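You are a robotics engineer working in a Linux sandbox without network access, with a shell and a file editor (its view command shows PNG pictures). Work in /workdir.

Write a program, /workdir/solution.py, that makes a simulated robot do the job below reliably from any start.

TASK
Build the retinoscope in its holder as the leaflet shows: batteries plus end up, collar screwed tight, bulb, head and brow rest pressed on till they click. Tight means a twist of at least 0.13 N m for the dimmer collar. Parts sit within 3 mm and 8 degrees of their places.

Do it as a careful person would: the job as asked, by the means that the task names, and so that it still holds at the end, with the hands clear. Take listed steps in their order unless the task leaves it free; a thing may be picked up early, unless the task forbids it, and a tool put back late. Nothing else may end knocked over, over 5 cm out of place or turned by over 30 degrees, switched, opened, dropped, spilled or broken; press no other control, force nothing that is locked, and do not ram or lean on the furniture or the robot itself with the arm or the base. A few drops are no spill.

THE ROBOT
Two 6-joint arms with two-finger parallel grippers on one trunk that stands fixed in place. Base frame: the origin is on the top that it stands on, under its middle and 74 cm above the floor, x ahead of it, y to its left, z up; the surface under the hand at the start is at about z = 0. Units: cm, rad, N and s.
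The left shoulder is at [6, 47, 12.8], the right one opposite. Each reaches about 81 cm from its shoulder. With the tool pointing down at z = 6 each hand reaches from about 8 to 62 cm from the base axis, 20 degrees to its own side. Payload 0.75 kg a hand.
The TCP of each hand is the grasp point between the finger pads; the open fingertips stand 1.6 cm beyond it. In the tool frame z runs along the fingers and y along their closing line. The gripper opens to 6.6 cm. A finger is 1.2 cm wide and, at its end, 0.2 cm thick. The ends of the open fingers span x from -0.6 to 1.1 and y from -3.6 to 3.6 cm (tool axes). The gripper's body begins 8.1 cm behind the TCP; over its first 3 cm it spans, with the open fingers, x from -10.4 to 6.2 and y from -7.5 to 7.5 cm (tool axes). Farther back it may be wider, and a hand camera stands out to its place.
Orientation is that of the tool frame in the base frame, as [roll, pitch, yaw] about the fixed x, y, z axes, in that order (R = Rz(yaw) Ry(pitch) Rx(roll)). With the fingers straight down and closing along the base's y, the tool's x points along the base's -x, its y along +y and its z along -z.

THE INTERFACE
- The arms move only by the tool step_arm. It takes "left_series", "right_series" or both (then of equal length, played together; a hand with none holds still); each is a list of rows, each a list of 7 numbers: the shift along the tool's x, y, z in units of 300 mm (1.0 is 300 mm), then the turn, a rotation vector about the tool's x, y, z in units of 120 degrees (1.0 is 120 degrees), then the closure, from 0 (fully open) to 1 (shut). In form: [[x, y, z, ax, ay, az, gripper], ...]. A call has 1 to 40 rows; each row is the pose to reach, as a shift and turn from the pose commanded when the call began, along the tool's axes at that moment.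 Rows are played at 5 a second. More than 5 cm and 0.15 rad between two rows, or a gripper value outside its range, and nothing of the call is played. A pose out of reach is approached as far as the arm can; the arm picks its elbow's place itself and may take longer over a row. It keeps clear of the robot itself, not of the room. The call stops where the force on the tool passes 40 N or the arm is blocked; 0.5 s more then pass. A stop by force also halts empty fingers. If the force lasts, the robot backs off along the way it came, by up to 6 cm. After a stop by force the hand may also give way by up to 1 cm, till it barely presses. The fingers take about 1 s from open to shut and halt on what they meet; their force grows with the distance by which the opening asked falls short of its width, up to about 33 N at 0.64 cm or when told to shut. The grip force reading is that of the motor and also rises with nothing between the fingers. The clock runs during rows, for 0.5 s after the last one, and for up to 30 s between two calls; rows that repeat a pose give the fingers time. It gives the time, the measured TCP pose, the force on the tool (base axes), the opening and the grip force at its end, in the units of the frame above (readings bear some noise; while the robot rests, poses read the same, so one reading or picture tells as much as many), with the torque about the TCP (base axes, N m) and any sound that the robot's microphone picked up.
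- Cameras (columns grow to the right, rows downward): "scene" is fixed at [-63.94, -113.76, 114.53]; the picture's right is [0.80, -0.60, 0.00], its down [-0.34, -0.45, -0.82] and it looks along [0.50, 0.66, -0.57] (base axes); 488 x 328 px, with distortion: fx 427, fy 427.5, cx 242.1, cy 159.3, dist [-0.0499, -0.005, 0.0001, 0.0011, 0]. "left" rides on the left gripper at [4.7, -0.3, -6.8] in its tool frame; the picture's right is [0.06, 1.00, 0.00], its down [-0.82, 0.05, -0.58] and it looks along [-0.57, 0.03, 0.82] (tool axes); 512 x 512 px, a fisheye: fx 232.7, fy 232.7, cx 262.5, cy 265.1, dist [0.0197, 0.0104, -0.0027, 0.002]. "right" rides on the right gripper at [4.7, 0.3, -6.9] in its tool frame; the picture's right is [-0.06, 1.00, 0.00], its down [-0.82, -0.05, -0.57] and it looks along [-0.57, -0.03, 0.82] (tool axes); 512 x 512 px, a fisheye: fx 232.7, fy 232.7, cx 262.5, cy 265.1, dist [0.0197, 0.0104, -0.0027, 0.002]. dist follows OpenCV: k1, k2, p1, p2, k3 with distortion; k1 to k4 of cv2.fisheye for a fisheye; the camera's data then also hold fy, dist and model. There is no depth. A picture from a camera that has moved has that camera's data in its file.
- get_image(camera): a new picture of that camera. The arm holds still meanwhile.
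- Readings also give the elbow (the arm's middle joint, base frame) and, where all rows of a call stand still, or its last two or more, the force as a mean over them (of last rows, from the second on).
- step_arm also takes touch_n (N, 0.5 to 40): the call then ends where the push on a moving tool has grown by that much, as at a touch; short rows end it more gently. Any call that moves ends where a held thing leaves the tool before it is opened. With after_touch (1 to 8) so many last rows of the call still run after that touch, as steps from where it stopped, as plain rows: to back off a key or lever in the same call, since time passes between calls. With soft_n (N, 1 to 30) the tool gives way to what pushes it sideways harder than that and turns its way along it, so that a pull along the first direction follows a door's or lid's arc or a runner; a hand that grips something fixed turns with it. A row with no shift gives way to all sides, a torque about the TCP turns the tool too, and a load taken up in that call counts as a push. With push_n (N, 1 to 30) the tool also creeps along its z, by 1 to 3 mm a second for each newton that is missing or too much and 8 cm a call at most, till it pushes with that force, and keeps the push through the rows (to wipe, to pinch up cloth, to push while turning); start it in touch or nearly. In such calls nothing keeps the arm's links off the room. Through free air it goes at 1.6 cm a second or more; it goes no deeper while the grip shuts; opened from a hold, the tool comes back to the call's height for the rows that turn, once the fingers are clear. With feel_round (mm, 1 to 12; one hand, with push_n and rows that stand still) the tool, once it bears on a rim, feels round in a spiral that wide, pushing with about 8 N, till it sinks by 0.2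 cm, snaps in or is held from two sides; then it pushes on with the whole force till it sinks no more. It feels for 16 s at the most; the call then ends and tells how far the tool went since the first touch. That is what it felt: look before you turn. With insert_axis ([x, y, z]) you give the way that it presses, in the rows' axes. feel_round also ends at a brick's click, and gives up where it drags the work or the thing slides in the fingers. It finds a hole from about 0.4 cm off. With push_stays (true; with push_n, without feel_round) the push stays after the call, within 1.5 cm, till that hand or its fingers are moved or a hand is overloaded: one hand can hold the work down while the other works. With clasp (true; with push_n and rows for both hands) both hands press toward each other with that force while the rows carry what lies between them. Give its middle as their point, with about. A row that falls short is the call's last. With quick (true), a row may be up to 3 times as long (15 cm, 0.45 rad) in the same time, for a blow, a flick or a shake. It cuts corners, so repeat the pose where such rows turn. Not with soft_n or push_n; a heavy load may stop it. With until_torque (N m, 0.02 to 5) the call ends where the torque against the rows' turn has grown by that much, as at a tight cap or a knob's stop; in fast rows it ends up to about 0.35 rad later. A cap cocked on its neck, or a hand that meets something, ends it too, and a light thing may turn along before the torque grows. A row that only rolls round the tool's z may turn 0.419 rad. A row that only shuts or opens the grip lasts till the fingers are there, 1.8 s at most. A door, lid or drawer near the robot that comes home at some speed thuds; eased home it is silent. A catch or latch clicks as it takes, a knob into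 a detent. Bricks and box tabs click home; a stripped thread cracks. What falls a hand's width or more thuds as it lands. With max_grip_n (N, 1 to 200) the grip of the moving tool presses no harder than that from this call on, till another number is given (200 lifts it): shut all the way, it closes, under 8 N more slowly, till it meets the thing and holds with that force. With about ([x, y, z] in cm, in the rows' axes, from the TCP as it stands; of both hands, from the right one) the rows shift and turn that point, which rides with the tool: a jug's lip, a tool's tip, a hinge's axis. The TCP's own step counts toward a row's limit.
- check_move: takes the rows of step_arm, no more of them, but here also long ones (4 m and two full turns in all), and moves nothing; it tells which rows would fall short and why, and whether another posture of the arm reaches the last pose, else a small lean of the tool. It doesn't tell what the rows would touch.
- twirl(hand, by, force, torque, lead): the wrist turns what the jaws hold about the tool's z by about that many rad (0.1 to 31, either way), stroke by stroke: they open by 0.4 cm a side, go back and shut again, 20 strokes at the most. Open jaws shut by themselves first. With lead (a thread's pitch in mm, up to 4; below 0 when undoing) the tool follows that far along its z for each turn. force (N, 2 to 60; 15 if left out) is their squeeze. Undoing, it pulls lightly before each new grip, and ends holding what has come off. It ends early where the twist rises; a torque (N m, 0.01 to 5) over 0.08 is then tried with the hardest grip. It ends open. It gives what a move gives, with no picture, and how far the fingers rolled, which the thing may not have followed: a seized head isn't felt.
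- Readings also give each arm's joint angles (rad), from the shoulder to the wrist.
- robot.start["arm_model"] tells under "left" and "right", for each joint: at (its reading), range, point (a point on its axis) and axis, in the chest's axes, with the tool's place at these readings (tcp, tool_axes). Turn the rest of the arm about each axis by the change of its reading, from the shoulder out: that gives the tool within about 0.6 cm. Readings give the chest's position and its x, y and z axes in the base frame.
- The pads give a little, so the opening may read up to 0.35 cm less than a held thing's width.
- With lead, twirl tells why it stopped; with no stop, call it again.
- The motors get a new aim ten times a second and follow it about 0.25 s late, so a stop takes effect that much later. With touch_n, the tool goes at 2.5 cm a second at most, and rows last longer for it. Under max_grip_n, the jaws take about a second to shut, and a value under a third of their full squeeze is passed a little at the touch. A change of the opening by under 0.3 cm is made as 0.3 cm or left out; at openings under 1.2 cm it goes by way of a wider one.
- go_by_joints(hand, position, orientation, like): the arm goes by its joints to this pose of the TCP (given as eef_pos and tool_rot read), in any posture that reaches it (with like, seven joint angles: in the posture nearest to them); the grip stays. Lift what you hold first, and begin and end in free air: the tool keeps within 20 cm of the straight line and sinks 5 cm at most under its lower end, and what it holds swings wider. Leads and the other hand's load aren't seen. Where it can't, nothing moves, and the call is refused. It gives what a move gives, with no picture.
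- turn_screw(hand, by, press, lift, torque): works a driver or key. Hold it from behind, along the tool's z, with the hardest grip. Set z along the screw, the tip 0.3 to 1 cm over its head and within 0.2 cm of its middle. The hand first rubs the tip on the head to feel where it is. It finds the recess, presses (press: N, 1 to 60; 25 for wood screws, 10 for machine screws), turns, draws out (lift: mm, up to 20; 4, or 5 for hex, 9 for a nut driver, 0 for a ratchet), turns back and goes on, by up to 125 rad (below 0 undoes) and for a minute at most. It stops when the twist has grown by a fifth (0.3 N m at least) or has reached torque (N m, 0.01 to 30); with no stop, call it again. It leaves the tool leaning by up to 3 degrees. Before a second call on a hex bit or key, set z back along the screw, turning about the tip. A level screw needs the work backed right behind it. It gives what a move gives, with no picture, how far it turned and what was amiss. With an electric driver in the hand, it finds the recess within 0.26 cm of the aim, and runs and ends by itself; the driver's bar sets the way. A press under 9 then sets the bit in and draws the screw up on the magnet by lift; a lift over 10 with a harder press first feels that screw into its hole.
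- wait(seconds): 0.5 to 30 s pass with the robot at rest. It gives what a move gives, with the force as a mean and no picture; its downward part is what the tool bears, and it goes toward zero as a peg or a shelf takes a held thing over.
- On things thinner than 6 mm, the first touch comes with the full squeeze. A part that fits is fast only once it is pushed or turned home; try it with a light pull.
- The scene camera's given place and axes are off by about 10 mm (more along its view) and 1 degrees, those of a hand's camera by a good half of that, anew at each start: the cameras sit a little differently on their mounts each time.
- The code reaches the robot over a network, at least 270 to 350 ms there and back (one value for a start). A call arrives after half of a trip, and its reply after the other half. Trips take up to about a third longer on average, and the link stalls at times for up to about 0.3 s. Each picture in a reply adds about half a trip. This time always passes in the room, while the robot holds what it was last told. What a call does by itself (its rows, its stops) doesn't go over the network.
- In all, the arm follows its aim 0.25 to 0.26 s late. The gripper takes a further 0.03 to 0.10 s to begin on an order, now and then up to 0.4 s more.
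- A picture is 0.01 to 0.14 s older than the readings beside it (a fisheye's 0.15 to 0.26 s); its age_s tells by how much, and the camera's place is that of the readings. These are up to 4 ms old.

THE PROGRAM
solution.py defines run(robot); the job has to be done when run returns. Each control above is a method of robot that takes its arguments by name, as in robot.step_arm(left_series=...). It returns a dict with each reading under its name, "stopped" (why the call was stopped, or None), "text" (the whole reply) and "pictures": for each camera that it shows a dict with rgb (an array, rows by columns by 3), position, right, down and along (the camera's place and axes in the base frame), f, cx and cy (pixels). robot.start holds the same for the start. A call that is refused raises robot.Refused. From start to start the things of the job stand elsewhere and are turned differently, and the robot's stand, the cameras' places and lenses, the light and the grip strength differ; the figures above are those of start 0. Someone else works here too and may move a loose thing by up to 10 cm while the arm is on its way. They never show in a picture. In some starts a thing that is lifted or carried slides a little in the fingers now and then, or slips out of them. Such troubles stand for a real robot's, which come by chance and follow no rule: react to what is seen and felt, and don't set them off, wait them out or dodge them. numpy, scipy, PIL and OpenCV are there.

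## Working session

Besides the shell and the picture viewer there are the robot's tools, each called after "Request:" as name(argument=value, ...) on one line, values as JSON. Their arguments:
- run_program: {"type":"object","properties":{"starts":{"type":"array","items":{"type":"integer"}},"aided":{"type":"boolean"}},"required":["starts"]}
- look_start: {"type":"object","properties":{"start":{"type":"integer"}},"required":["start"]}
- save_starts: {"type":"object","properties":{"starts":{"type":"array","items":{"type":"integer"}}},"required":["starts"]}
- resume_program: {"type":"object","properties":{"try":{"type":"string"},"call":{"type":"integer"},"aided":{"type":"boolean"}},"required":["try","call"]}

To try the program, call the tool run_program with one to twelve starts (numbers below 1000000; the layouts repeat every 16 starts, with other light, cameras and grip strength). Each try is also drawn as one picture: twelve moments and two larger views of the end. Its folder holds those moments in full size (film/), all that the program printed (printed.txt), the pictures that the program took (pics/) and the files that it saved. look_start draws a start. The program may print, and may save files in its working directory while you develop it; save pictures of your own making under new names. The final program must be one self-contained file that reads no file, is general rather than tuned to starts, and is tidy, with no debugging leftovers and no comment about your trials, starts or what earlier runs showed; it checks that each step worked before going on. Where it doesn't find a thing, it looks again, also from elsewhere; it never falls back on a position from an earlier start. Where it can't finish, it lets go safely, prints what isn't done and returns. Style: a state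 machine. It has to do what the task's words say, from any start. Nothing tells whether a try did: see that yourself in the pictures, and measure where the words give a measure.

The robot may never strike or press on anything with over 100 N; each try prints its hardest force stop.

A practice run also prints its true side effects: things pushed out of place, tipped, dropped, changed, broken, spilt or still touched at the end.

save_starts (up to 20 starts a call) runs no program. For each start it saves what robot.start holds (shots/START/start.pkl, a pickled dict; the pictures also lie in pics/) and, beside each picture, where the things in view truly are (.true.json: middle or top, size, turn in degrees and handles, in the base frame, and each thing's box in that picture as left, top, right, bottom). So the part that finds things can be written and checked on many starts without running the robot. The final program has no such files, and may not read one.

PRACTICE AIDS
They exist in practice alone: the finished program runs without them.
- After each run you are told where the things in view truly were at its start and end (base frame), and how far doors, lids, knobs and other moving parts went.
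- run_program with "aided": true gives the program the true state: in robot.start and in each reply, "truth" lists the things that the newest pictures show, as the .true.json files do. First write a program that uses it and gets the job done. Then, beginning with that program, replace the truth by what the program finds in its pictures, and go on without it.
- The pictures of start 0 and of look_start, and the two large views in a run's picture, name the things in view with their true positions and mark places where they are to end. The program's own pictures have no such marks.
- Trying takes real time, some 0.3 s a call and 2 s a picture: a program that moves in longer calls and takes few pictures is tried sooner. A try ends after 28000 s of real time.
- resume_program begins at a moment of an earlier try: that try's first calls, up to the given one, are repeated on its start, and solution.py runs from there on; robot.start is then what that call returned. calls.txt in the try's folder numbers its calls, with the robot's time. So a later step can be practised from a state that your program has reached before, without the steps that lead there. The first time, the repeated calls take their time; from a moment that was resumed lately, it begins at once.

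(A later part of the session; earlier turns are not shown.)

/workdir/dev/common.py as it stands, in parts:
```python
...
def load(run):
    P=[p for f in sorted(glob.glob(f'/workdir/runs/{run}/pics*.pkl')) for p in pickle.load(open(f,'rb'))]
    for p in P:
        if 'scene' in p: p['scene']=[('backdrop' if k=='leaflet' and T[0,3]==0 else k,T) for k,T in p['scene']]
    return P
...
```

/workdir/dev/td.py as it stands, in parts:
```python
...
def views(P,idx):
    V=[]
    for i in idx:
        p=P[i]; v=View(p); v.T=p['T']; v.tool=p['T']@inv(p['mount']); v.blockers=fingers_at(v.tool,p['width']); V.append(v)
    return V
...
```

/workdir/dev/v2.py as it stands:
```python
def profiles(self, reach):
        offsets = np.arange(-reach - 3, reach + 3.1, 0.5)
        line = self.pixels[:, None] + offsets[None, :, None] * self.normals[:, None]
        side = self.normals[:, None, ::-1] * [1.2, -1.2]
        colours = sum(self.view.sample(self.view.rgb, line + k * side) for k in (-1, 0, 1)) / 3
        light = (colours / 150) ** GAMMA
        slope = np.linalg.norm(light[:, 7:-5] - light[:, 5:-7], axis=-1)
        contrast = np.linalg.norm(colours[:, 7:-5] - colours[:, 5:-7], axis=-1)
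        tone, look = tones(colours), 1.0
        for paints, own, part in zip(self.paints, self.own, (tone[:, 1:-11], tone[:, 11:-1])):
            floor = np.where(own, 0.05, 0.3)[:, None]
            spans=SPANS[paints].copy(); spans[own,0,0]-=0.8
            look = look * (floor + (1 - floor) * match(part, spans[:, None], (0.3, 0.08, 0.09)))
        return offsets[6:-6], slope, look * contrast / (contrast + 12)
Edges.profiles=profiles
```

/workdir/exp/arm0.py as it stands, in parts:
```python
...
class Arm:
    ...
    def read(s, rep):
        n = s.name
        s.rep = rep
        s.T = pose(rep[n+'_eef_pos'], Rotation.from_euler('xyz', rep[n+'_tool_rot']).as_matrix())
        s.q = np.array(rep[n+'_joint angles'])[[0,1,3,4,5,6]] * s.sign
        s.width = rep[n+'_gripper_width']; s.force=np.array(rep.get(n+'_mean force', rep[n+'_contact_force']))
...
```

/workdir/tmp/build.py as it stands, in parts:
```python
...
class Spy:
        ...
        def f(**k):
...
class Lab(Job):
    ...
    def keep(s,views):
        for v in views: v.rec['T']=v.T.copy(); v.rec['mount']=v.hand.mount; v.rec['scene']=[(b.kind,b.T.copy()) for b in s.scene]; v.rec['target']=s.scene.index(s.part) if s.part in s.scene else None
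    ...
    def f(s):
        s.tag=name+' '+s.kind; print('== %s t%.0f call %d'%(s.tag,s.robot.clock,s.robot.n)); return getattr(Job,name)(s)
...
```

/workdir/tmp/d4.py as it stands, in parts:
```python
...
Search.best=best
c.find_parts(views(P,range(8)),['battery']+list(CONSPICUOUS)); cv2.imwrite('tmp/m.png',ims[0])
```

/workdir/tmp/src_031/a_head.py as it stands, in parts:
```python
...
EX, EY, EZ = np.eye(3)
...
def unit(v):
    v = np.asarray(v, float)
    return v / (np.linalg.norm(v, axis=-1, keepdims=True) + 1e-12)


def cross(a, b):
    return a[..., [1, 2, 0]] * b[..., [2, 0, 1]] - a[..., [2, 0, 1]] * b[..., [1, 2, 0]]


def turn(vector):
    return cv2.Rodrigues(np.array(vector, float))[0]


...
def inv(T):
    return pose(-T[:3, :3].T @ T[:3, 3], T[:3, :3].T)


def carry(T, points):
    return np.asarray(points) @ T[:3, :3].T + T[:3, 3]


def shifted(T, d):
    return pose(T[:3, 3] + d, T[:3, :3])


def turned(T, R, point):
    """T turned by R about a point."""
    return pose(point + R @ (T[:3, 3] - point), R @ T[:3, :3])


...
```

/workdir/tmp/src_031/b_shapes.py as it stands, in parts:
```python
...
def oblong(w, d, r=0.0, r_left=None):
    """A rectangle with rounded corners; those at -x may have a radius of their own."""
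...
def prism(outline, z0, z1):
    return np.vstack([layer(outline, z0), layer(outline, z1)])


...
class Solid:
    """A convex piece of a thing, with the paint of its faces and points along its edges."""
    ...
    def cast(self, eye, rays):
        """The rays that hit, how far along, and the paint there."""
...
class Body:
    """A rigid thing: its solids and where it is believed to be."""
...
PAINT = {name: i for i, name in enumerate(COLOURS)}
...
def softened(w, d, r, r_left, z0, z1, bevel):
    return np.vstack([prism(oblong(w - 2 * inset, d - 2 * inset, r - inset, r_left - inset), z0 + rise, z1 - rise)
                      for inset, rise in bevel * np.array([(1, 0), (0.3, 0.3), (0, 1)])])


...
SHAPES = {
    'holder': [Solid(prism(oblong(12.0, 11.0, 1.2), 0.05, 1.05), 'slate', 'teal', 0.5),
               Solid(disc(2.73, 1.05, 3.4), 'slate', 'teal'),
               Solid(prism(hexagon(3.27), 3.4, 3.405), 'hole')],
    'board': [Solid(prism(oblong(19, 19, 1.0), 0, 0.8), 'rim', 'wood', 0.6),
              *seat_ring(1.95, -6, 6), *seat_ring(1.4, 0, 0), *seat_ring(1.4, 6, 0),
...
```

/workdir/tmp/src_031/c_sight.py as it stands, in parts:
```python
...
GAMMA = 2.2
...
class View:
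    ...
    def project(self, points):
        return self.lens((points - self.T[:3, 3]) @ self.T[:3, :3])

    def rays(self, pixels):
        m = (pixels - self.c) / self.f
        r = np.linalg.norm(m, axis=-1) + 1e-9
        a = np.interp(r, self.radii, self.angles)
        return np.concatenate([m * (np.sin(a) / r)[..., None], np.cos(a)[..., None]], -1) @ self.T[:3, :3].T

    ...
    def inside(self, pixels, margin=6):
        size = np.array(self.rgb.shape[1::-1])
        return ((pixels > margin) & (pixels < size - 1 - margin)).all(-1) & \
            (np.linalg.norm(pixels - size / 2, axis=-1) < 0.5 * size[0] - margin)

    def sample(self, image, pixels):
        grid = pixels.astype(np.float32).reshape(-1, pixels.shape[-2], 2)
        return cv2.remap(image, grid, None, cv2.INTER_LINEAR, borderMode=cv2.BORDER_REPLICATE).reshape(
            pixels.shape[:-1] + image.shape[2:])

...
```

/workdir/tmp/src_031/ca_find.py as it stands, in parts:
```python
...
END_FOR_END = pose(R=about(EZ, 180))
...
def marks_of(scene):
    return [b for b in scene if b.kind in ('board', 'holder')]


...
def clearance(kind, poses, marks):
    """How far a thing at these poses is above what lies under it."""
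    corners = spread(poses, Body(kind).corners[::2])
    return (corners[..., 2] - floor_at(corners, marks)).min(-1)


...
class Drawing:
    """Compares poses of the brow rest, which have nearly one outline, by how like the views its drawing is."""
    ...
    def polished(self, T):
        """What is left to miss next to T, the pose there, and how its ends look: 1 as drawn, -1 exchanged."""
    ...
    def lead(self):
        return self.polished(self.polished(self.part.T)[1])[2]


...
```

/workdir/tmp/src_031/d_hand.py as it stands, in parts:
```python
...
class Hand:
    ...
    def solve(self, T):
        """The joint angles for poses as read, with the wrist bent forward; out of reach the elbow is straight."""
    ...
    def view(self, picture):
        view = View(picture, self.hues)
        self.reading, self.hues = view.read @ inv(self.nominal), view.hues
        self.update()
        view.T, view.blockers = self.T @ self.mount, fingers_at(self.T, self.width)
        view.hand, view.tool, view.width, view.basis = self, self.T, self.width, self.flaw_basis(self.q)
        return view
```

```bash
cd /workdir; sed -n '/^class View/,/^class Belief/p' src/c_sight.py; sed -n '/^def softened/,/^$/p' src/b_shapes.py
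```

```text
class View:
    """A picture of a hand's fisheye and the pose T of that camera."""

    def __init__(self, picture, hues=0):
        self.picture = picture
        self.f = np.array([picture['f'], picture['fy']], float)
        self.c = np.array([picture['cx'], picture['cy']], float)
        self.k = np.array(picture['dist'], float)
        axes = Rotation.from_matrix(np.array([picture['right'], picture['down'], picture['along']]).T)
        self.read = pose(picture['position'], axes.as_matrix())
        self.T = self.read.copy()
        self.rgb = cv2.GaussianBlur(picture['rgb'].astype(np.float32) ** GAMMA, (0, 0), 0.7) ** (1 / GAMMA)
        self.angles = np.linspace(0, 1.7, 1000)
        self.radii = self.bend(self.angles)
        self.blockers = []
        self.balance(hues)

    def balance(self, earlier):
        """Scale the colours so that the table, whose hue is the commonest in this view and earlier ones, is a middle grey."""
        spots = np.mgrid[0:36:0.7, -36:36:0.7, 0:1].reshape(3, -1).T
        pixels = self.project(spots)
        colours = self.sample(self.rgb, np.vstack([self.c, pixels[self.inside(pixels)]])[None])[0]
        tone = tones(colours)
        lit = tone[:, 0] > -0.9
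        self.hues = earlier + np.histogram2d(*tone[lit, 1:].T, 100, [(-0.505, 0.495)] * 2)[0]
        commonest = np.unravel_index(cv2.GaussianBlur(self.hues, (0, 0), 1.5).argmax(), self.hues.shape)
        plain = lit & (np.linalg.norm(tone[:, 1:] - (np.array(commonest) / 100 - 0.5), axis=1) < 0.05)
        if plain.sum() > 30:
            self.rgb *= 150 / np.median(colours[plain], axis=0)
        else:
            self.rgb /= np.exp(np.array([commonest[0], 50, commonest[1]], np.float32) / 100 - 0.5)

    def bend(self, a):
        b = a * a
        return a * (1 + b * (self.k[0] + b * (self.k[1] + b * (self.k[2] + b * self.k[3]))))

    def lens(self, X):
        r = np.hypot(X[..., 0], X[..., 1]) + 1e-9
        return self.c + self.f * X[..., :2] * (self.bend(np.minimum(np.arctan2(r, X[..., 2]), 1.7)) / r)[..., None]

    def project(self, points):
        return self.lens((points - self.T[:3, 3]) @ self.T[:3, :3])

    def rays(self, pixels):
        m = (pixels - self.c) / self.f
        r = np.linalg.norm(m, axis=-1) + 1e-9
        a = np.interp(r, self.radii, self.angles)
        return np.concatenate([m * (np.sin(a) / r)[..., None], np.cos(a)[..., None]], -1) @ self.T[:3, :3].T

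    @property
    def centre(self):
        return self.T[:3, 3]

    def faces(self, body):
        to = body.centre - self.centre
        return to @ self.T[:3, 2] > 0.4 * np.linalg.norm(to) - body.radius

    def inside(self, pixels, margin=6):
        size = np.array(self.rgb.shape[1::-1])
        return ((pixels > margin) & (pixels < size - 1 - margin)).all(-1) & \
            (np.linalg.norm(pixels - size / 2, axis=-1) < 0.5 * size[0] - margin)

    def sample(self, image, pixels):
        grid = pixels.astype(np.float32).reshape(-1, pixels.shape[-2], 2)
        return cv2.remap(image, grid, None, cv2.INTER_LINEAR, borderMode=cv2.BORDER_REPLICATE).reshape(
            pixels.shape[:-1] + image.shape[2:])

    def cast(self, rays, bodies):
        """Depth, paint and the index of the body that each ray meets first."""
        eye = self.T[:3, 3]
        depth = eye[2] / np.maximum(-rays[:, 2], 1e-6)
        spot = eye + rays * depth[:, None]
        paint = np.where((spot[:, 0] > -4) & (spot[:, 0] < 55) & (abs(spot[:, 1]) < 38), PAINT['table'], PAINT['room'])
        owner = np.full(len(rays), -1)
        for i, body in enumerate(bodies):
            to = body.centre - eye
            near = np.flatnonzero((rays @ to) ** 2 > to @ to - body.radius ** 2)
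            if len(near):
                local_eye, local = carry(inv(body.T), eye), rays[near] @ body.T[:3, :3]
                for solid in body.solids:
                    hit, t, colour = solid.cast(local_eye, local)
                    front = t < depth[near[hit]] + 0.5 * (owner[near[hit]] < 0) * t
                    hit = near[hit[front]]
                    depth[hit], paint[hit], owner[hit] = t[front], colour[front], i
        return depth, paint, owner


class Edges:
    """The edges of one body that a view should show, and where it does show them."""

    def __init__(self, view, body, scene):
        self.view, self.body = view, body
        eye = view.T[:3, 3]
        local_eye = carry(inv(body.T), eye)
        picks = [(s, s.outline(local_eye) & s.exact) for s in body.solids]
        points, tangents, lengths = (np.concatenate([getattr(s, name)[keep] for s, keep in picks])
                                     for name in ('points', 'tangents', 'lengths'))
        pixels = view.project(carry(body.T, points))
        along = (view.project(carry(body.T, points + 0.01 * tangents)) - pixels) * 100
        normals = unit(along)[:, ::-1] * [1, -1]
        keep = view.inside(pixels)
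        points, pixels, normals = points[keep], pixels[keep], normals[keep]
        weights = np.minimum(np.linalg.norm(along, axis=1) * lengths / 5, 1.5)[keep]
        rays = view.rays(pixels + np.array([0, -1.0, 1.0, -3.5, 3.5])[:, None, None] * normals)
        depth, paint, owner = (a.reshape(5, -1) for a in view.cast(rays.reshape(-1, 3), scene))
        distance = np.linalg.norm(carry(body.T, points) - eye, axis=1)
        keep = (depth[0] > distance - 0.08) | (owner[0] < 0)
        keep &= (paint[1] != paint[2]) & (owner[1:3] == scene.index(body)).any(0)
        if body.kind != 'finger':
            keep &= ((paint != PAINT['hand']) | (depth > distance + 0.5) & ~DARK[paint[1:3]].all(0)).all(0)
        self.points, self.pixels, self.normals = points[keep], pixels[keep], normals[keep]
        self.paints, self.weights = paint[1:3, keep], weights[keep]
        self.own = owner[1:3, keep] == scene.index(body)
        self.found = self.trust = None

    def profiles(self, reach):
        """Offsets along the normals, and how well each looks like the edge that is wanted."""
        offsets = np.arange(-reach - 3, reach + 3.1, 0.5)
        line = self.pixels[:, None] + offsets[None, :, None] * self.normals[:, None]
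        side = self.normals[:, None, ::-1] * [1.2, -1.2]
        colours = sum(self.view.sample(self.view.rgb, line + k * side) for k in (-1, 0, 1)) / 3
        light = (colours / 150) ** GAMMA
        slope = np.linalg.norm(light[:, 7:-5] - light[:, 5:-7], axis=-1)
        contrast = np.linalg.norm(colours[:, 7:-5] - colours[:, 5:-7], axis=-1)
        tone, look = tones(colours), 1.0
        for paints, own, part in zip(self.paints, self.own, (tone[:, 1:-11], tone[:, 11:-1])):
            floor = np.where(own, 0.05, 0.3)[:, None]
            look = look * (floor + (1 - floor) * match(part, SPANS[paints][:, None], (0.3, 0.08, 0.09)))
        return offsets[6:-6], slope, look * contrast / (contrast + 12)

    def search(self, reach, slide=False):
        """Pick the best edge on each normal; with slide, first shift them all together."""
        if not len(self.points):
            self.found, self.trust = self.pixels, self.weights
            return
        offsets, slope, strength = self.profiles(reach)
        expected, spread = np.zeros(len(slope)), reach / 2
        if slide:
            shifts = np.mgrid[-reach:reach + 1, -reach:reach + 1].reshape(2, -1).T
            shifts = shifts[np.linalg.norm(shifts, axis=1) <= reach]
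            index = np.round((shifts @ self.normals.T + reach) * 2).astype(int)
            total = strength[np.arange(len(slope)), index] @ self.weights
            total *= 1 - 0.15 * (np.linalg.norm(shifts, axis=1) / reach) ** 2
            expected, spread = self.normals @ shifts[total.argmax()], max(2.0, reach / 4)
        peaks = (slope[:, 1:-1] >= slope[:, :-2]) & (slope[:, 1:-1] > slope[:, 2:])
        merit = peaks * strength[:, 1:-1] * np.exp(-0.5 * ((offsets[1:-1] - expected[:, None]) / spread) ** 2)
        rows, best = np.arange(len(slope)), merit.argmax(1) + 1
        a, b, c = slope[rows, best - 1], slope[rows, best], slope[rows, best + 1]
        offset = offsets[best] + 0.25 * np.clip((c - a) / np.maximum(2 * b - a - c, 1e-6), -1, 1)
        self.found = self.pixels + offset[:, None] * self.normals
        self.trust = strength[rows, best] * (merit.max(1) > 0)

    def misses(self):
        return ((self.view.project(carry(self.body.T, self.points)) - self.found) * self.normals).sum(1)

    def linearise(self):
        """The points, their misses in pixels, and how these grow with a shift of the points."""
        world = carry(self.body.T, self.points)
        pixels = self.view.project(world + 1e-3 * np.eye(4, 3)[:, None])
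        misses = ((pixels - self.found) * self.normals).sum(-1)
        return world, misses[3], (misses[:3] - misses[3]).T * 1e3

    def agreement(self):
        """The amount of edge that was found in place, and the amount that was looked for."""
        return (self.weights * self.trust * np.exp(-0.5 * (self.misses() / 0.9) ** 2)).sum(), self.weights.sum()


class Belief:
def softened(w, d, r, r_left, z0, z1, bevel):
    return np.vstack([prism(oblong(w - 2 * inset, d - 2 * inset, r - inset, r_left - inset), z0 + rise, z1 - rise)
                      for inset, rise in bevel * np.array([(1, 0), (0.3, 0.3), (0, 1)])])
```

```bash
cd /workdir; export OMP_NUM_THREADS=1 OPENBLAS_NUM_THREADS=1
cat > dev/tbrow.py <<'E'
from td import *
import multiprocessing as mp
C=pickle.load(open('tmp/brow.pkl','rb'))
if len(sys.argv)>2: exec(open(sys.argv[2]).read())
def g(c):
    P=c['P']; B=[Body(*b) for b in P[1]['scene']]; b=B.pop(P[1]['target']); b.T=c['T']; V=views(P,[0,1])
    both=Drawing(b,V,B).lead(); each=[Drawing(b,[v],B).lead() for v in V]
    d=[unit(carry(inv(b.T),v.centre)-1.2*EZ) for v in V]
    return c['name'],both,each,d
with mp.Pool(2) as pool: R=pool.map(g,[c for c in C if c['tag']==sys.argv[1]])
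b=np.array([r[1] for r in R]); e=np.array([r[2] for r in R]).ravel(); d=np.array([r[3] for r in R]).reshape(-1,3)
print('both: mean %.2f sd %.2f ratio %.2f wrong %d/%d'%(b.mean(),b.std(),b.mean()/b.std(),(b<0).sum(),len(b)),np.sort(b)[:8])
print('worst',[(r[0],round(r[1],2),np.round(r[2],2).tolist()) for r in sorted(R,key=lambda r:r[1])[:6]])
az=np.degrees(np.arctan2(abs(d[:,1]),d[:,0]))
for lo in range(0,180,30):
    k=(az>=lo)&(az<lo+30)
    if k.any(): print(' az',lo,'n',k.sum(),'mean %.2f sd %.2f min %.2f'%(e[k].mean(),e[k].std(),e[k].min()),'elev %.0f'%np.degrees(np.arcsin(d[k,2])).mean())
E
time python dev/tbrow.py check; python dev/tbrow.py locat
```

```text
both: mean 0.75 sd 0.42 ratio 1.77 wrong 3/49 [-0.2  -0.1  -0.1   0.    0.13  0.22  0.29  0.34]
worst [('031/47:98', np.float64(-0.2), [-0.56, 0.35]), ('031/47:111', np.float64(-0.1), [0.51, -0.41]), ('031/47:114', np.float64(-0.1), [-0.38, 0.55]), ('031/53:110', np.float64(0.0), [0.12, 0.63]), ('031/53:107', np.float64(0.13), [0.16, 0.51]), ('031/60:101', np.float64(0.22), [1.27, 0.04])]
 az 0 n 18 mean 0.66 sd 0.41 min -0.21 elev 49
 az 30 n 14 mean 0.84 sd 0.32 min 0.35 elev 49
 az 60 n 19 mean 0.93 sd 0.49 min 0.12 elev 48
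 az 90 n 11 mean 0.44 sd 0.61 min -0.56 elev 48
 az 120 n 24 mean 0.87 sd 0.29 min 0.27 elev 49
 az 150 n 12 mean 1.14 sd 0.54 min 0.46 elev 49
both: mean 0.60 sd 0.49 ratio 1.23 wrong 6/43 [-0.47 -0.27 -0.22 -0.17 -0.04 -0.04  0.06  0.07]
worst [('031/47:92', np.float64(-0.47), [0.27, -0.68]), ('031/57:108', np.float64(-0.27), [0.55, -0.47]), ('030/44:81', np.float64(-0.22), [-0.13, 0.04]), ('031/50:112', np.float64(-0.17), [-0.14, 0.57]), ('030/33:118', np.float64(-0.04), [-0.26, -0.06]), ('031/49:95', np.float64(-0.04), [-0.43, 0.12])]
 az 0 n 1 mean 0.90 sd 0.00 min 0.90 elev 48
 az 30 n 19 mean 0.45 sd 0.43 min -0.18 elev 9
 az 60 n 20 mean 0.97 sd 0.40 min 0.19 elev 5
 az 90 n 25 mean 0.43 sd 0.64 min -0.83 elev -2
 az 120 n 16 mean 0.19 sd 0.39 min -0.48 elev 5
 az 150 n 5 mean 1.22 sd 0.51 min 0.50 elev 9
real	2m16.259s
user	3m24.976s
sys	0m33.558s
```

```bash
cd /workdir; export OMP_NUM_THREADS=1 OPENBLAS_NUM_THREADS=1
cat > tmp/v1.py <<'E'
BLUR=float(os.environ.get('BLUR',2.8)); DIL=float(os.environ.get('DIL',2.5)); SH=int(os.environ.get('SH',1))
class Patch:
    def __init__(self, view, part, scene):
        scale = view.f[0] / np.linalg.norm(part.centre - view.centre)
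        grid = np.mgrid[-3.6 * scale:3.6 * scale:0.5, -3.6 * scale:3.6 * scale:0.5].T + view.project(part.centre)
        self.view, self.shape, self.rays = view, grid.shape[:2], view.rays(grid).reshape(-1, 3)
        self.depth, self.paint, _ = view.cast(self.rays, scene + view.blockers)
        around = Body('around', part.T, [Solid(softened(5.4, 2.9, 1.0, 1.0, -0.25, 2.65, 0.9), 'grey', spacing=9)])
        self.keep = (view.inside(grid) & (view.cast(self.rays, [around])[2] == 0).reshape(self.shape))[::2, ::2]
        rgb = view.sample(view.rgb, grid)+5.0
        self.seen = rgb[::2, ::2][self.keep]
        own = (view.cast(self.rays,[part])[2]==0)|(view.cast(self.rays,[Body(part.kind,part.T@END_FOR_END)])[2]==0)
        self.near = (self.paint==PAINT['black']) & (self.depth<np.linalg.norm(part.centre - view.centre)+8)
        clear = cv2.distanceTransform(np.uint8(~(own|self.near)).reshape(self.shape),cv2.DIST_L2,3)>2*DIL
        light = np.float32(np.dstack([(rgb/150)**GAMMA, np.ones(self.shape)])*clear[...,None])
        sm = light+sum(w*cv2.GaussianBlur(light,(0,0),s) for s,w in ((2,1e-2),(4,1e-4),(10,1e-6),(30,1e-8)))
        self.behind=(sm[...,:3]/(sm[...,3:]+1e-20)).reshape(-1,3)
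    def misses(self, part):
        depth, paint, owner = self.view.cast(self.rays, [part])
        own = (owner == 0) & (depth < self.depth + 0.1)
        points = self.view.centre + self.rays * np.where(own, depth, np.minimum(self.depth, 99))[:, None]
        normals = unit(cross(*np.gradient(points.reshape(*self.shape, 3), axis=(0, 1)))).reshape(-1, 3)
        local = abs(carry(inv(part.T), points) - [0, 0, 1.2])
        shade = np.exp(-np.linalg.norm(np.maximum(local - [1.9, 0.4, 0.4], 0), axis=1))[:, None]
        albedo = own * np.where(paint == PAINT['steel'], 1.3, 1)
        terms = [albedo[:, None] * np.c_[own, normals, normals[:, 2:] ** [2, 3]]]
        ground = np.c_[shade ** [1, 3], shade * unit(points - part.centre)[:, :2]]
        far=(~own&~self.near)[:,None]
        terms += [(~own & self.near)[:, None], far*self.behind]+[far*ground*self.behind[:,1:2]]*SH
        terms = cv2.GaussianBlur(np.float32(np.hstack(terms)).reshape(*self.shape, -1), (0, 0), BLUR)[::2, ::2][self.keep]
        weighted = terms * (150 / self.seen.mean(1, keepdims=True)) ** GAMMA
        light = np.linalg.solve(weighted.T @ terms + 0.01 * np.eye(terms.shape[1]), weighted.T @ (self.seen / 150) ** GAMMA)
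        return (150 * np.maximum(terms @ light, 0) ** (1 / GAMMA) - self.seen) / 20
E
time python dev/tbrow.py check tmp/v1.py; python dev/tbrow.py locat tmp/v1.py
```

```text
both: mean 0.75 sd 0.42 ratio 1.77 wrong 3/49 [-0.2  -0.1  -0.1   0.    0.13  0.22  0.29  0.34]
worst [('031/47:98', np.float64(-0.2), [-0.56, 0.35]), ('031/47:111', np.float64(-0.1), [0.51, -0.41]), ('031/47:114', np.float64(-0.1), [-0.38, 0.55]), ('031/53:110', np.float64(0.0), [0.12, 0.63]), ('031/53:107', np.float64(0.13), [0.16, 0.51]), ('031/60:101', np.float64(0.22), [1.27, 0.04])]
 az 0 n 18 mean 0.66 sd 0.41 min -0.21 elev 49
 az 30 n 14 mean 0.84 sd 0.32 min 0.35 elev 49
 az 60 n 19 mean 0.93 sd 0.49 min 0.12 elev 48
 az 90 n 11 mean 0.44 sd 0.61 min -0.56 elev 48
 az 120 n 24 mean 0.87 sd 0.29 min 0.27 elev 49
 az 150 n 12 mean 1.14 sd 0.54 min 0.46 elev 49
both: mean 0.60 sd 0.49 ratio 1.23 wrong 6/43 [-0.47 -0.27 -0.22 -0.17 -0.04 -0.04  0.06  0.07]
worst [('031/47:92', np.float64(-0.47), [0.27, -0.68]), ('031/57:108', np.float64(-0.27), [0.55, -0.47]), ('030/44:81', np.float64(-0.22), [-0.13, 0.04]), ('031/50:112', np.float64(-0.17), [-0.14, 0.57]), ('030/33:118', np.float64(-0.04), [-0.26, -0.06]), ('031/49:95', np.float64(-0.04), [-0.43, 0.12])]
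 az 0 n 1 mean 0.90 sd 0.00 min 0.90 elev 48
 az 30 n 19 mean 0.45 sd 0.43 min -0.18 elev 9
 az 60 n 20 mean 0.97 sd 0.40 min 0.19 elev 5
 az 90 n 25 mean 0.43 sd 0.64 min -0.83 elev -2
 az 120 n 16 mean 0.19 sd 0.39 min -0.48 elev 5
 az 150 n 5 mean 1.22 sd 0.51 min 0.50 elev 9
real	2m24.799s
user	3m35.328s
sys	0m38.201s
```

```bash
cd /workdir; export OMP_NUM_THREADS=1 OPENBLAS_NUM_THREADS=1
sed -i 's/^if len(sys.argv)>2: exec(open(sys.argv\[2\]).read())/import td\nif len(sys.argv)>2: exec(open(sys.argv[2]).read(),td.__dict__); Drawing=td.Drawing/' dev/tbrow.py
sed -i 's/(r\[0\],round(r\[1\],2),/(r[0],round(float(r[1]),2),/' dev/tbrow.py
time python dev/tbrow.py check tmp/v1.py; python dev/tbrow.py locat tmp/v1.py
```

```text
both: mean 0.74 sd 0.42 ratio 1.75 wrong 4/49 [-0.12 -0.08 -0.06 -0.03  0.05  0.14  0.18  0.27]
worst [('030/46:98', -0.12, [-0.22, 0.7]), ('031/47:114', -0.08, [-0.23, 0.59]), ('031/53:110', -0.06, [-0.02, 0.18]), ('031/47:98', -0.03, [0.31, 0.58]), ('031/47:111', 0.05, [0.55, -0.07]), ('031/60:101', 0.14, [1.26, 0.03])]
 az 0 n 18 mean 0.62 sd 0.43 min -0.17 elev 49
 az 30 n 14 mean 0.80 sd 0.30 min 0.47 elev 49
 az 60 n 19 mean 0.68 sd 0.57 min -0.22 elev 48
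 az 90 n 11 mean 0.77 sd 0.51 min -0.23 elev 48
 az 120 n 24 mean 0.96 sd 0.32 min 0.33 elev 49
 az 150 n 12 mean 1.10 sd 0.37 min 0.62 elev 49
both: mean 0.70 sd 0.36 ratio 1.94 wrong 1/43 [-0.37  0.08  0.17  0.17  0.26  0.27  0.3   0.33]
worst [('031/47:92', -0.37, [0.04, -0.46]), ('031/57:108', 0.08, [0.39, -0.01]), ('031/49:95', 0.17, [0.23, 0.38]), ('030/39:84', 0.17, [0.42, 0.13]), ('030/40:92', 0.26, [0.54, 0.79]), ('031/45:87', 0.27, [0.35, 0.16])]
 az 0 n 1 mean 0.42 sd 0.00 min 0.42 elev 48
 az 30 n 19 mean 0.46 sd 0.38 min -0.55 elev 9
 az 60 n 20 mean 0.81 sd 0.31 min 0.30 elev 5
 az 90 n 25 mean 0.59 sd 0.43 min -0.46 elev -2
 az 120 n 16 mean 0.68 sd 0.44 min -0.01 elev 5
 az 150 n 5 mean 1.35 sd 0.29 min 1.07 elev 9
real	1m56.814s
user	2m41.555s
sys	0m41.763s
```

```bash
cd /workdir; export OMP_NUM_THREADS=1 OPENBLAS_NUM_THREADS=1
cat > dev/rbrow.py <<'E'
from td import *
import td
C={c['name']:c for c in pickle.load(open('tmp/brow.pkl','rb'))}
exec(open(sys.argv[1]).read(),td.__dict__); Drawing=td.Drawing
cols=[]
for a in sys.argv[2:]:
    n,k=a.rsplit(',',1); c=C[n]; P=c['P']; B=[Body(*b) for b in P[1]['scene']]; b=B.pop(P[1]['target']); b.T=c['T']; v=views(P,[int(k)])[0]
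    D=Drawing(b,[v],B); T=D.polished(b.T)[1]; _,T,lead=D.polished(T); p=D.patches[0]
    def img(x):
        im=np.zeros(p.keep.shape+(3,)); im[p.keep]=x; return cv2.resize(np.uint8(np.clip(im,0,255))[::-1,::-1,::-1],(260,260),interpolation=cv2.INTER_CUBIC)
    m=D.misses(T); e=D.misses(T@END_FOR_END)
    col=[img(p.seen),img(p.seen+20*m),img(128+80*m),img(128+80*(m-e))]
    cv2.putText(col[0],'%s %.2f'%(a,lead),(4,14),0,0.5,(0,0,255),1,cv2.LINE_AA); cols.append(np.vstack(col))
cv2.imwrite('tmp/m.png',np.hstack(cols))
E
python dev/rbrow.py tmp/v1.py 030/46:98,0 031/47:114,0 031/53:110,0 031/53:110,1 031/60:101,1 031/47:92,1
```

```text
(no output)
```

View /workdir/tmp/m.png

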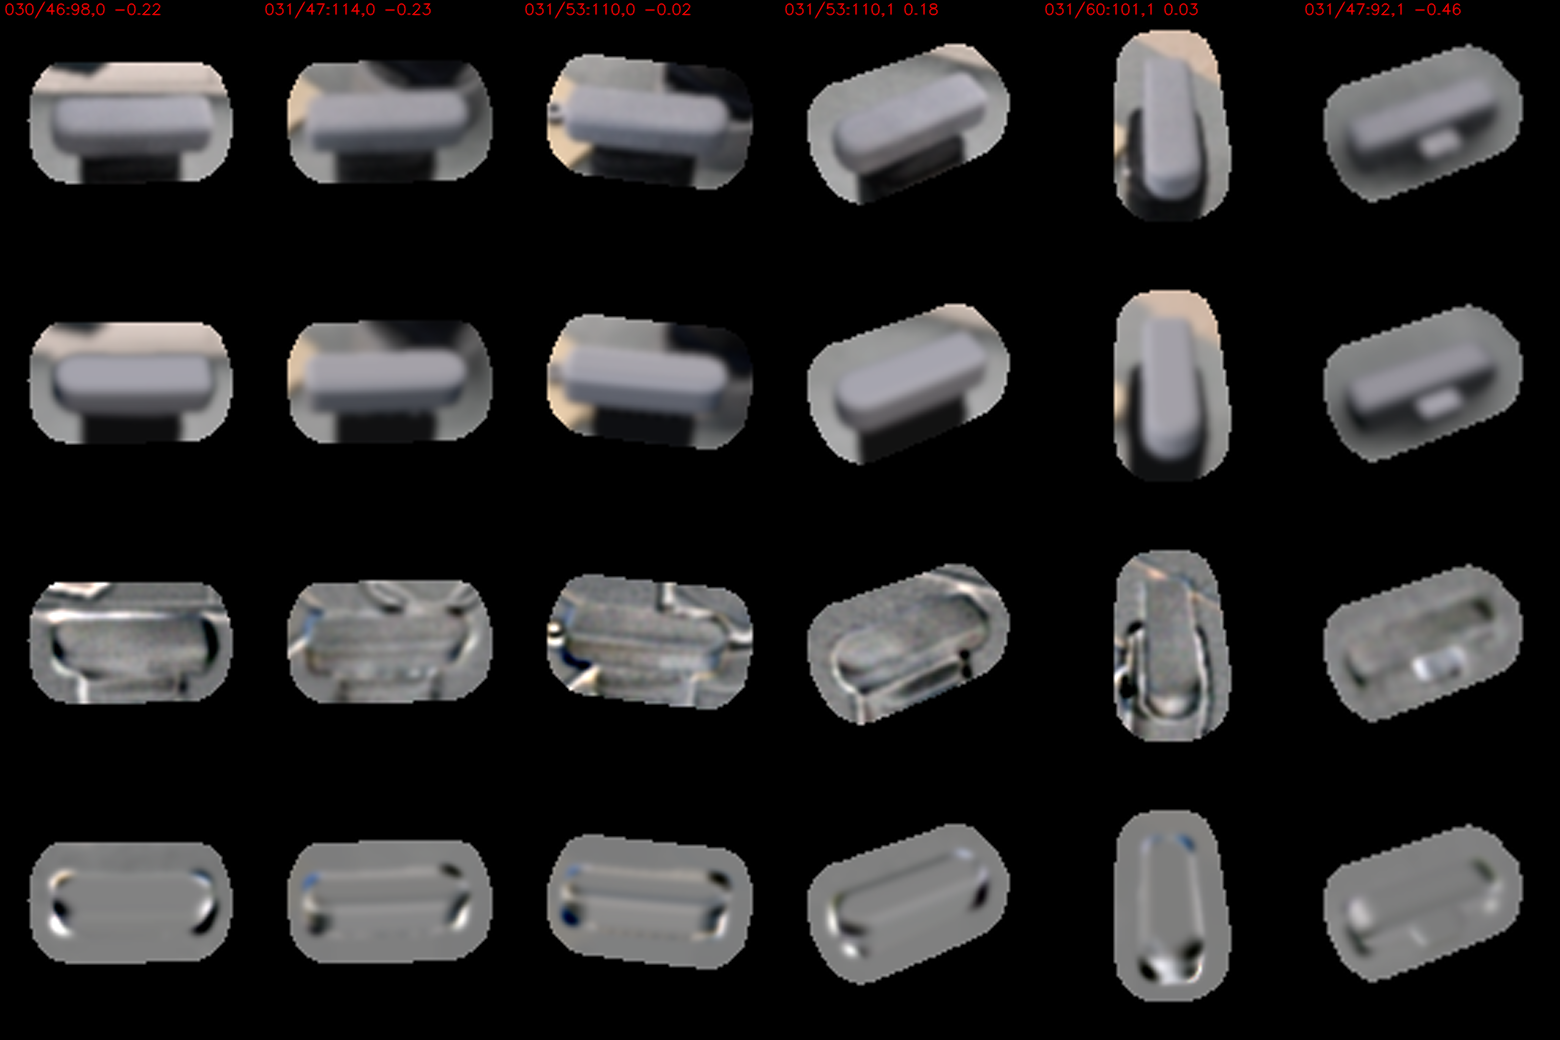

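```bash
cd /workdir; export OMP_NUM_THREADS=1 OPENBLAS_NUM_THREADS=1
sed -e 's/def misses(self, part):/def misses(self, part, blur=2.5):/; s/(0, 0), BLUR)/(0, 0), blur)/' tmp/v1.py > tmp/v2.py
cat > dev/cbrow.py <<'E'
from td import *
import td, multiprocessing as mp
C=pickle.load(open('tmp/brow.pkl','rb'))
exec(open('tmp/v2.py').read(),td.__dict__); Patch=td.Patch
def shape(p): return [Solid(prism(oblong(1.1, 0.55), 0, 0.6), 'steel'), Solid(softened(p[0],p[1],p[2],p[3],0.6,p[4],p[5]),'grey',spacing=9)]
p=np.array([4.38,1.41,0.64,0.36,1.8,0.22]); H=0.04
items=[(c,k) for c in C if c['tag']=='check' for k in (0,1)][::2]+[(c,1) for c in C if c['tag']=='check'][::3]
def g(a):
    (c,k),p,T,blur=a
    P=c['P']; B=[Body(*b) for b in P[1]['scene']]; b=B.pop(P[1]['target']); b.T=T; v=views(P,[k])[0]; pt=Patch(v,b,B); S=shape(p)
    mv=lambda d: shifted(turned(T, turn(0.035 * d[3:6]), carry(T, 1.2 * EZ)), 0.05 * d[:3])
    m=lambda T,S=S,blur=blur: pt.misses(Body('brow rest',T,S),blur)
    miss=m(T); J=[m(mv(d))-m(mv(-d)) for d in np.eye(6)]+[m(T,S,blur+.3)-m(T,S,blur-.3)]+[m(T,shape(p+H*d))-m(T,shape(p-H*d)) for d in np.eye(6)]
    J=np.array(J)/2; left=miss
    for _ in range(3):
        W=(J/(1+(left**2).sum(1,keepdims=True))).reshape(13,-1); A=W@J.reshape(13,-1).T; r=W@miss.ravel(); A[:7,:7]+=np.eye(7)
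        step=-np.linalg.solve(A[:7,:7],r[:7]); left=miss+np.tensordot(step,J[:7],1)
    K=A[7:,:7]@np.linalg.inv(A[:7,:7])
    return mv(step),np.clip(blur+.3*step[6],1.5,4),A[7:,7:]-K@A[:7,7:],r[7:]-K@r[:7],np.log1p((left**2).sum(1)).sum()
Ts=[c['T'] for c,k in items]; bl=[2.5]*len(items)
with mp.Pool(2) as pool:
  for it in range(6):
    R=pool.map(g,[(i,p,T,b) for i,T,b in zip(items,Ts,bl)]); Ts=[r[0] for r in R]; bl=[r[1] for r in R]
    if it: p=p-H*np.linalg.solve(sum(r[2] for r in R),sum(r[3] for r in R))*0.8; p[2]=min(p[2],p[1]/2-0.045); p[5]=min(p[5],p[3]-0.09)
    print(it,p.round(3).tolist(),'cost %.0f'%np.mean([r[4] for r in R]),'blur',np.percentile(bl,[5,25,50,75,95]),flush=True)
E
time timeout 570 python dev/cbrow.py
```

```text
0 [4.38, 1.41, 0.64, 0.36, 1.8, 0.22] cost 620 blur [1.75 1.94 2.17 2.51 2.66]
1 [4.37, 1.391, 0.616, 0.335, 1.795, 0.241] cost 571 blur [1.72 1.9  2.16 2.48 2.75]
2 [4.367, 1.386, 0.604, 0.324, 1.789, 0.234] cost 532 blur [1.74 1.92 2.16 2.5  2.79]
3 [4.367, 1.381, 0.597, 0.316, 1.789, 0.226] cost 530 blur [1.73 1.91 2.16 2.5  2.81]
4 [4.369, 1.379, 0.595, 0.311, 1.788, 0.221] cost 530 blur [1.73 1.9  2.2  2.5  2.81]
5 [4.367, 1.377, 0.593, 0.303, 1.787, 0.213] cost 530 blur [1.74 1.89 2.23 2.52 2.81]
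real	3m23.818s
user	5m5.760s
sys	1m4.277s
```

```bash
cd /workdir; export OMP_NUM_THREADS=1 OPENBLAS_NUM_THREADS=1
cp tmp/v2.py tmp/v3.py; cat >> tmp/v3.py <<'E'
SHAPES['brow rest'][1]=Solid(softened(4.37, 1.38, 0.6, 0.3, 0.6, 1.79, 0.21), 'grey')
class Drawing:
    def __init__(self, part, views, scene):
        self.part, self.marks, self.blur = part, marks_of(scene), 2.3
        self.patches = [Patch(view, part, scene) for view in views]
    def misses(self, T, more=0):
        return np.vstack([patch.misses(Body(self.part.kind, T), self.blur+more) for patch in self.patches])
    def polished(self, T):
        def moved(d):
            return shifted(turned(T, turn(0.035 * d[3:6]), carry(T, 1.2 * EZ)), 0.05 * d[:3])
        drawn, exchanged = self.misses(T), self.misses(T @ END_FOR_END)
        J = np.array([self.misses(moved(d),0.3*d[6]) - self.misses(moved(-d),-0.3*d[6]) for d in np.eye(7)] + [drawn - exchanged]) / 2
        left = miss = (drawn + exchanged) / 2
        for _ in range(4):
            weighted = (J / (1 + (left ** 2).sum(1, keepdims=True))).reshape(8, -1)
            A=weighted @ J.reshape(8, -1).T + np.eye(8)
            step = -np.linalg.solve(A, weighted @ miss.ravel())
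            left = miss + np.tensordot(step, J, 1)
        self.blur=np.clip(self.blur+0.3*step[6],1.5,3.2); self.info=1/np.linalg.inv(A)[7,7]
        sunk = max(-clearance(self.part.kind, moved(step), self.marks) - 0.15, 0)
        return np.log1p((left ** 2).sum(1)).sum() + 1500 * sunk, moved(step), step[7]
    def lead(self):
        return self.polished(self.polished(self.part.T)[1])[2]
E
cat > dev/tbrow.py <<'E'
from td import *
import multiprocessing as mp, td
C=pickle.load(open('tmp/brow.pkl','rb'))
if len(sys.argv)>2: exec(open(sys.argv[2]).read(),td.__dict__); Drawing=td.Drawing
def g(c):
    P=c['P']; B=[Body(*b) for b in P[1]['scene']]; b=B.pop(P[1]['target']); b.T=c['T']; V=views(P,[0,1])
    D=[Drawing(b,[v],B) for v in V]; each=[d.lead() for d in D]
    d=[unit(carry(inv(b.T),v.centre)-1.2*EZ) for v in V]
    return c['name'],np.mean(each),each,d,[x.info for x in D]
with mp.Pool(2) as pool: R=pool.map(g,[c for c in C if c['tag']==sys.argv[1]])
pickle.dump(R,open('tmp/R_%s.pkl'%sys.argv[1],'wb'))
b=np.array([r[1] for r in R]); e=np.array([r[2] for r in R]).ravel(); d=np.array([r[3] for r in R]).reshape(-1,3); w=np.array([r[4] for r in R]).ravel()
for n,b in (('mean',b),('weighted',(e*w).reshape(-1,2).sum(1)/w.reshape(-1,2).sum(1))):
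    print(n,'%.2f sd %.2f ratio %.2f wrong %d/%d'%(b.mean(),b.std(),b.mean()/b.std(),(b<0).sum(),len(b)),np.sort(b)[:8])
print('worst',[(r[0],np.round(r[2],2).tolist(),np.round(r[4]).tolist()) for r in sorted(R,key=lambda r:min(r[2]))[:6]])
az=np.degrees(np.arctan2(abs(d[:,1]),d[:,0]))
for lo in range(0,180,30):
    k=(az>=lo)&(az<lo+30)
    if k.any(): print(' az',lo,'n',k.sum(),'mean %.2f sd %.2f min %.2f'%(e[k].mean(),e[k].std(),e[k].min()),'info %.0f'%np.median(w[k]))
E
time python dev/tbrow.py check tmp/v3.py; python dev/tbrow.py locat tmp/v3.py
```

```text
mean 0.74 sd 0.27 ratio 2.77 wrong 0/49 [0.23 0.29 0.32 0.34 0.48 0.48 0.5  0.51]
weighted 0.72 sd 0.29 ratio 2.47 wrong 0/49 [0.15 0.2  0.22 0.22 0.23 0.31 0.42 0.47]
worst [('030/46:98', [-0.4, 0.99], [56.0, 37.0]), ('031/47:114', [-0.11, 1.1], [69.0, 24.0]), ('031/47:98', [-0.1, 0.79], [47.0, 27.0]), ('030/44:87', [1.19, -0.03], [45.0, 57.0]), ('031/47:111', [0.95, -0.0], [22.0, 73.0]), ('030/37:87', [0.07, 0.57], [65.0, 61.0])]
 az 0 n 18 mean 0.78 sd 0.35 min -0.03 info 60
 az 30 n 14 mean 0.89 sd 0.20 min 0.57 info 58
 az 60 n 19 mean 0.60 sd 0.44 min -0.40 info 64
 az 90 n 11 mean 0.52 sd 0.42 min -0.11 info 47
 az 120 n 24 mean 0.75 sd 0.26 min 0.37 info 48
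 az 150 n 12 mean 0.94 sd 0.38 min 0.46 info 53
mean 0.62 sd 0.39 ratio 1.60 wrong 1/43 [-0.52  0.11  0.16  0.17  0.24  0.26  0.26  0.28]
weighted 0.62 sd 0.39 ratio 1.59 wrong 1/43 [-0.48  0.09  0.15  0.17  0.18  0.21  0.24  0.26]
worst [('031/47:92', [-0.08, -0.96], [18.0, 15.0]), ('031/50:112', [-0.26, 0.78], [33.0, 23.0]), ('031/60:90', [0.75, -0.15], [58.0, 36.0]), ('031/57:103', [1.0, -0.12], [35.0, 31.0]), ('030/39:84', [0.33, -0.1], [39.0, 49.0]), ('031/57:108', [0.42, -0.1], [15.0, 15.0])]
 az 0 n 1 mean 0.66 sd 0.00 min 0.66 info 18
 az 30 n 19 mean 0.56 sd 0.34 min -0.12 info 41
 az 60 n 20 mean 0.83 sd 0.33 min 0.37 info 35
 az 90 n 25 mean 0.50 sd 0.55 min -0.96 info 33
 az 120 n 16 mean 0.48 sd 0.45 min -0.10 info 33
 az 150 n 5 mean 1.06 sd 0.14 min 0.88 info 35
real	0m57.555s
user	1m16.463s
sys	0m21.239s
```

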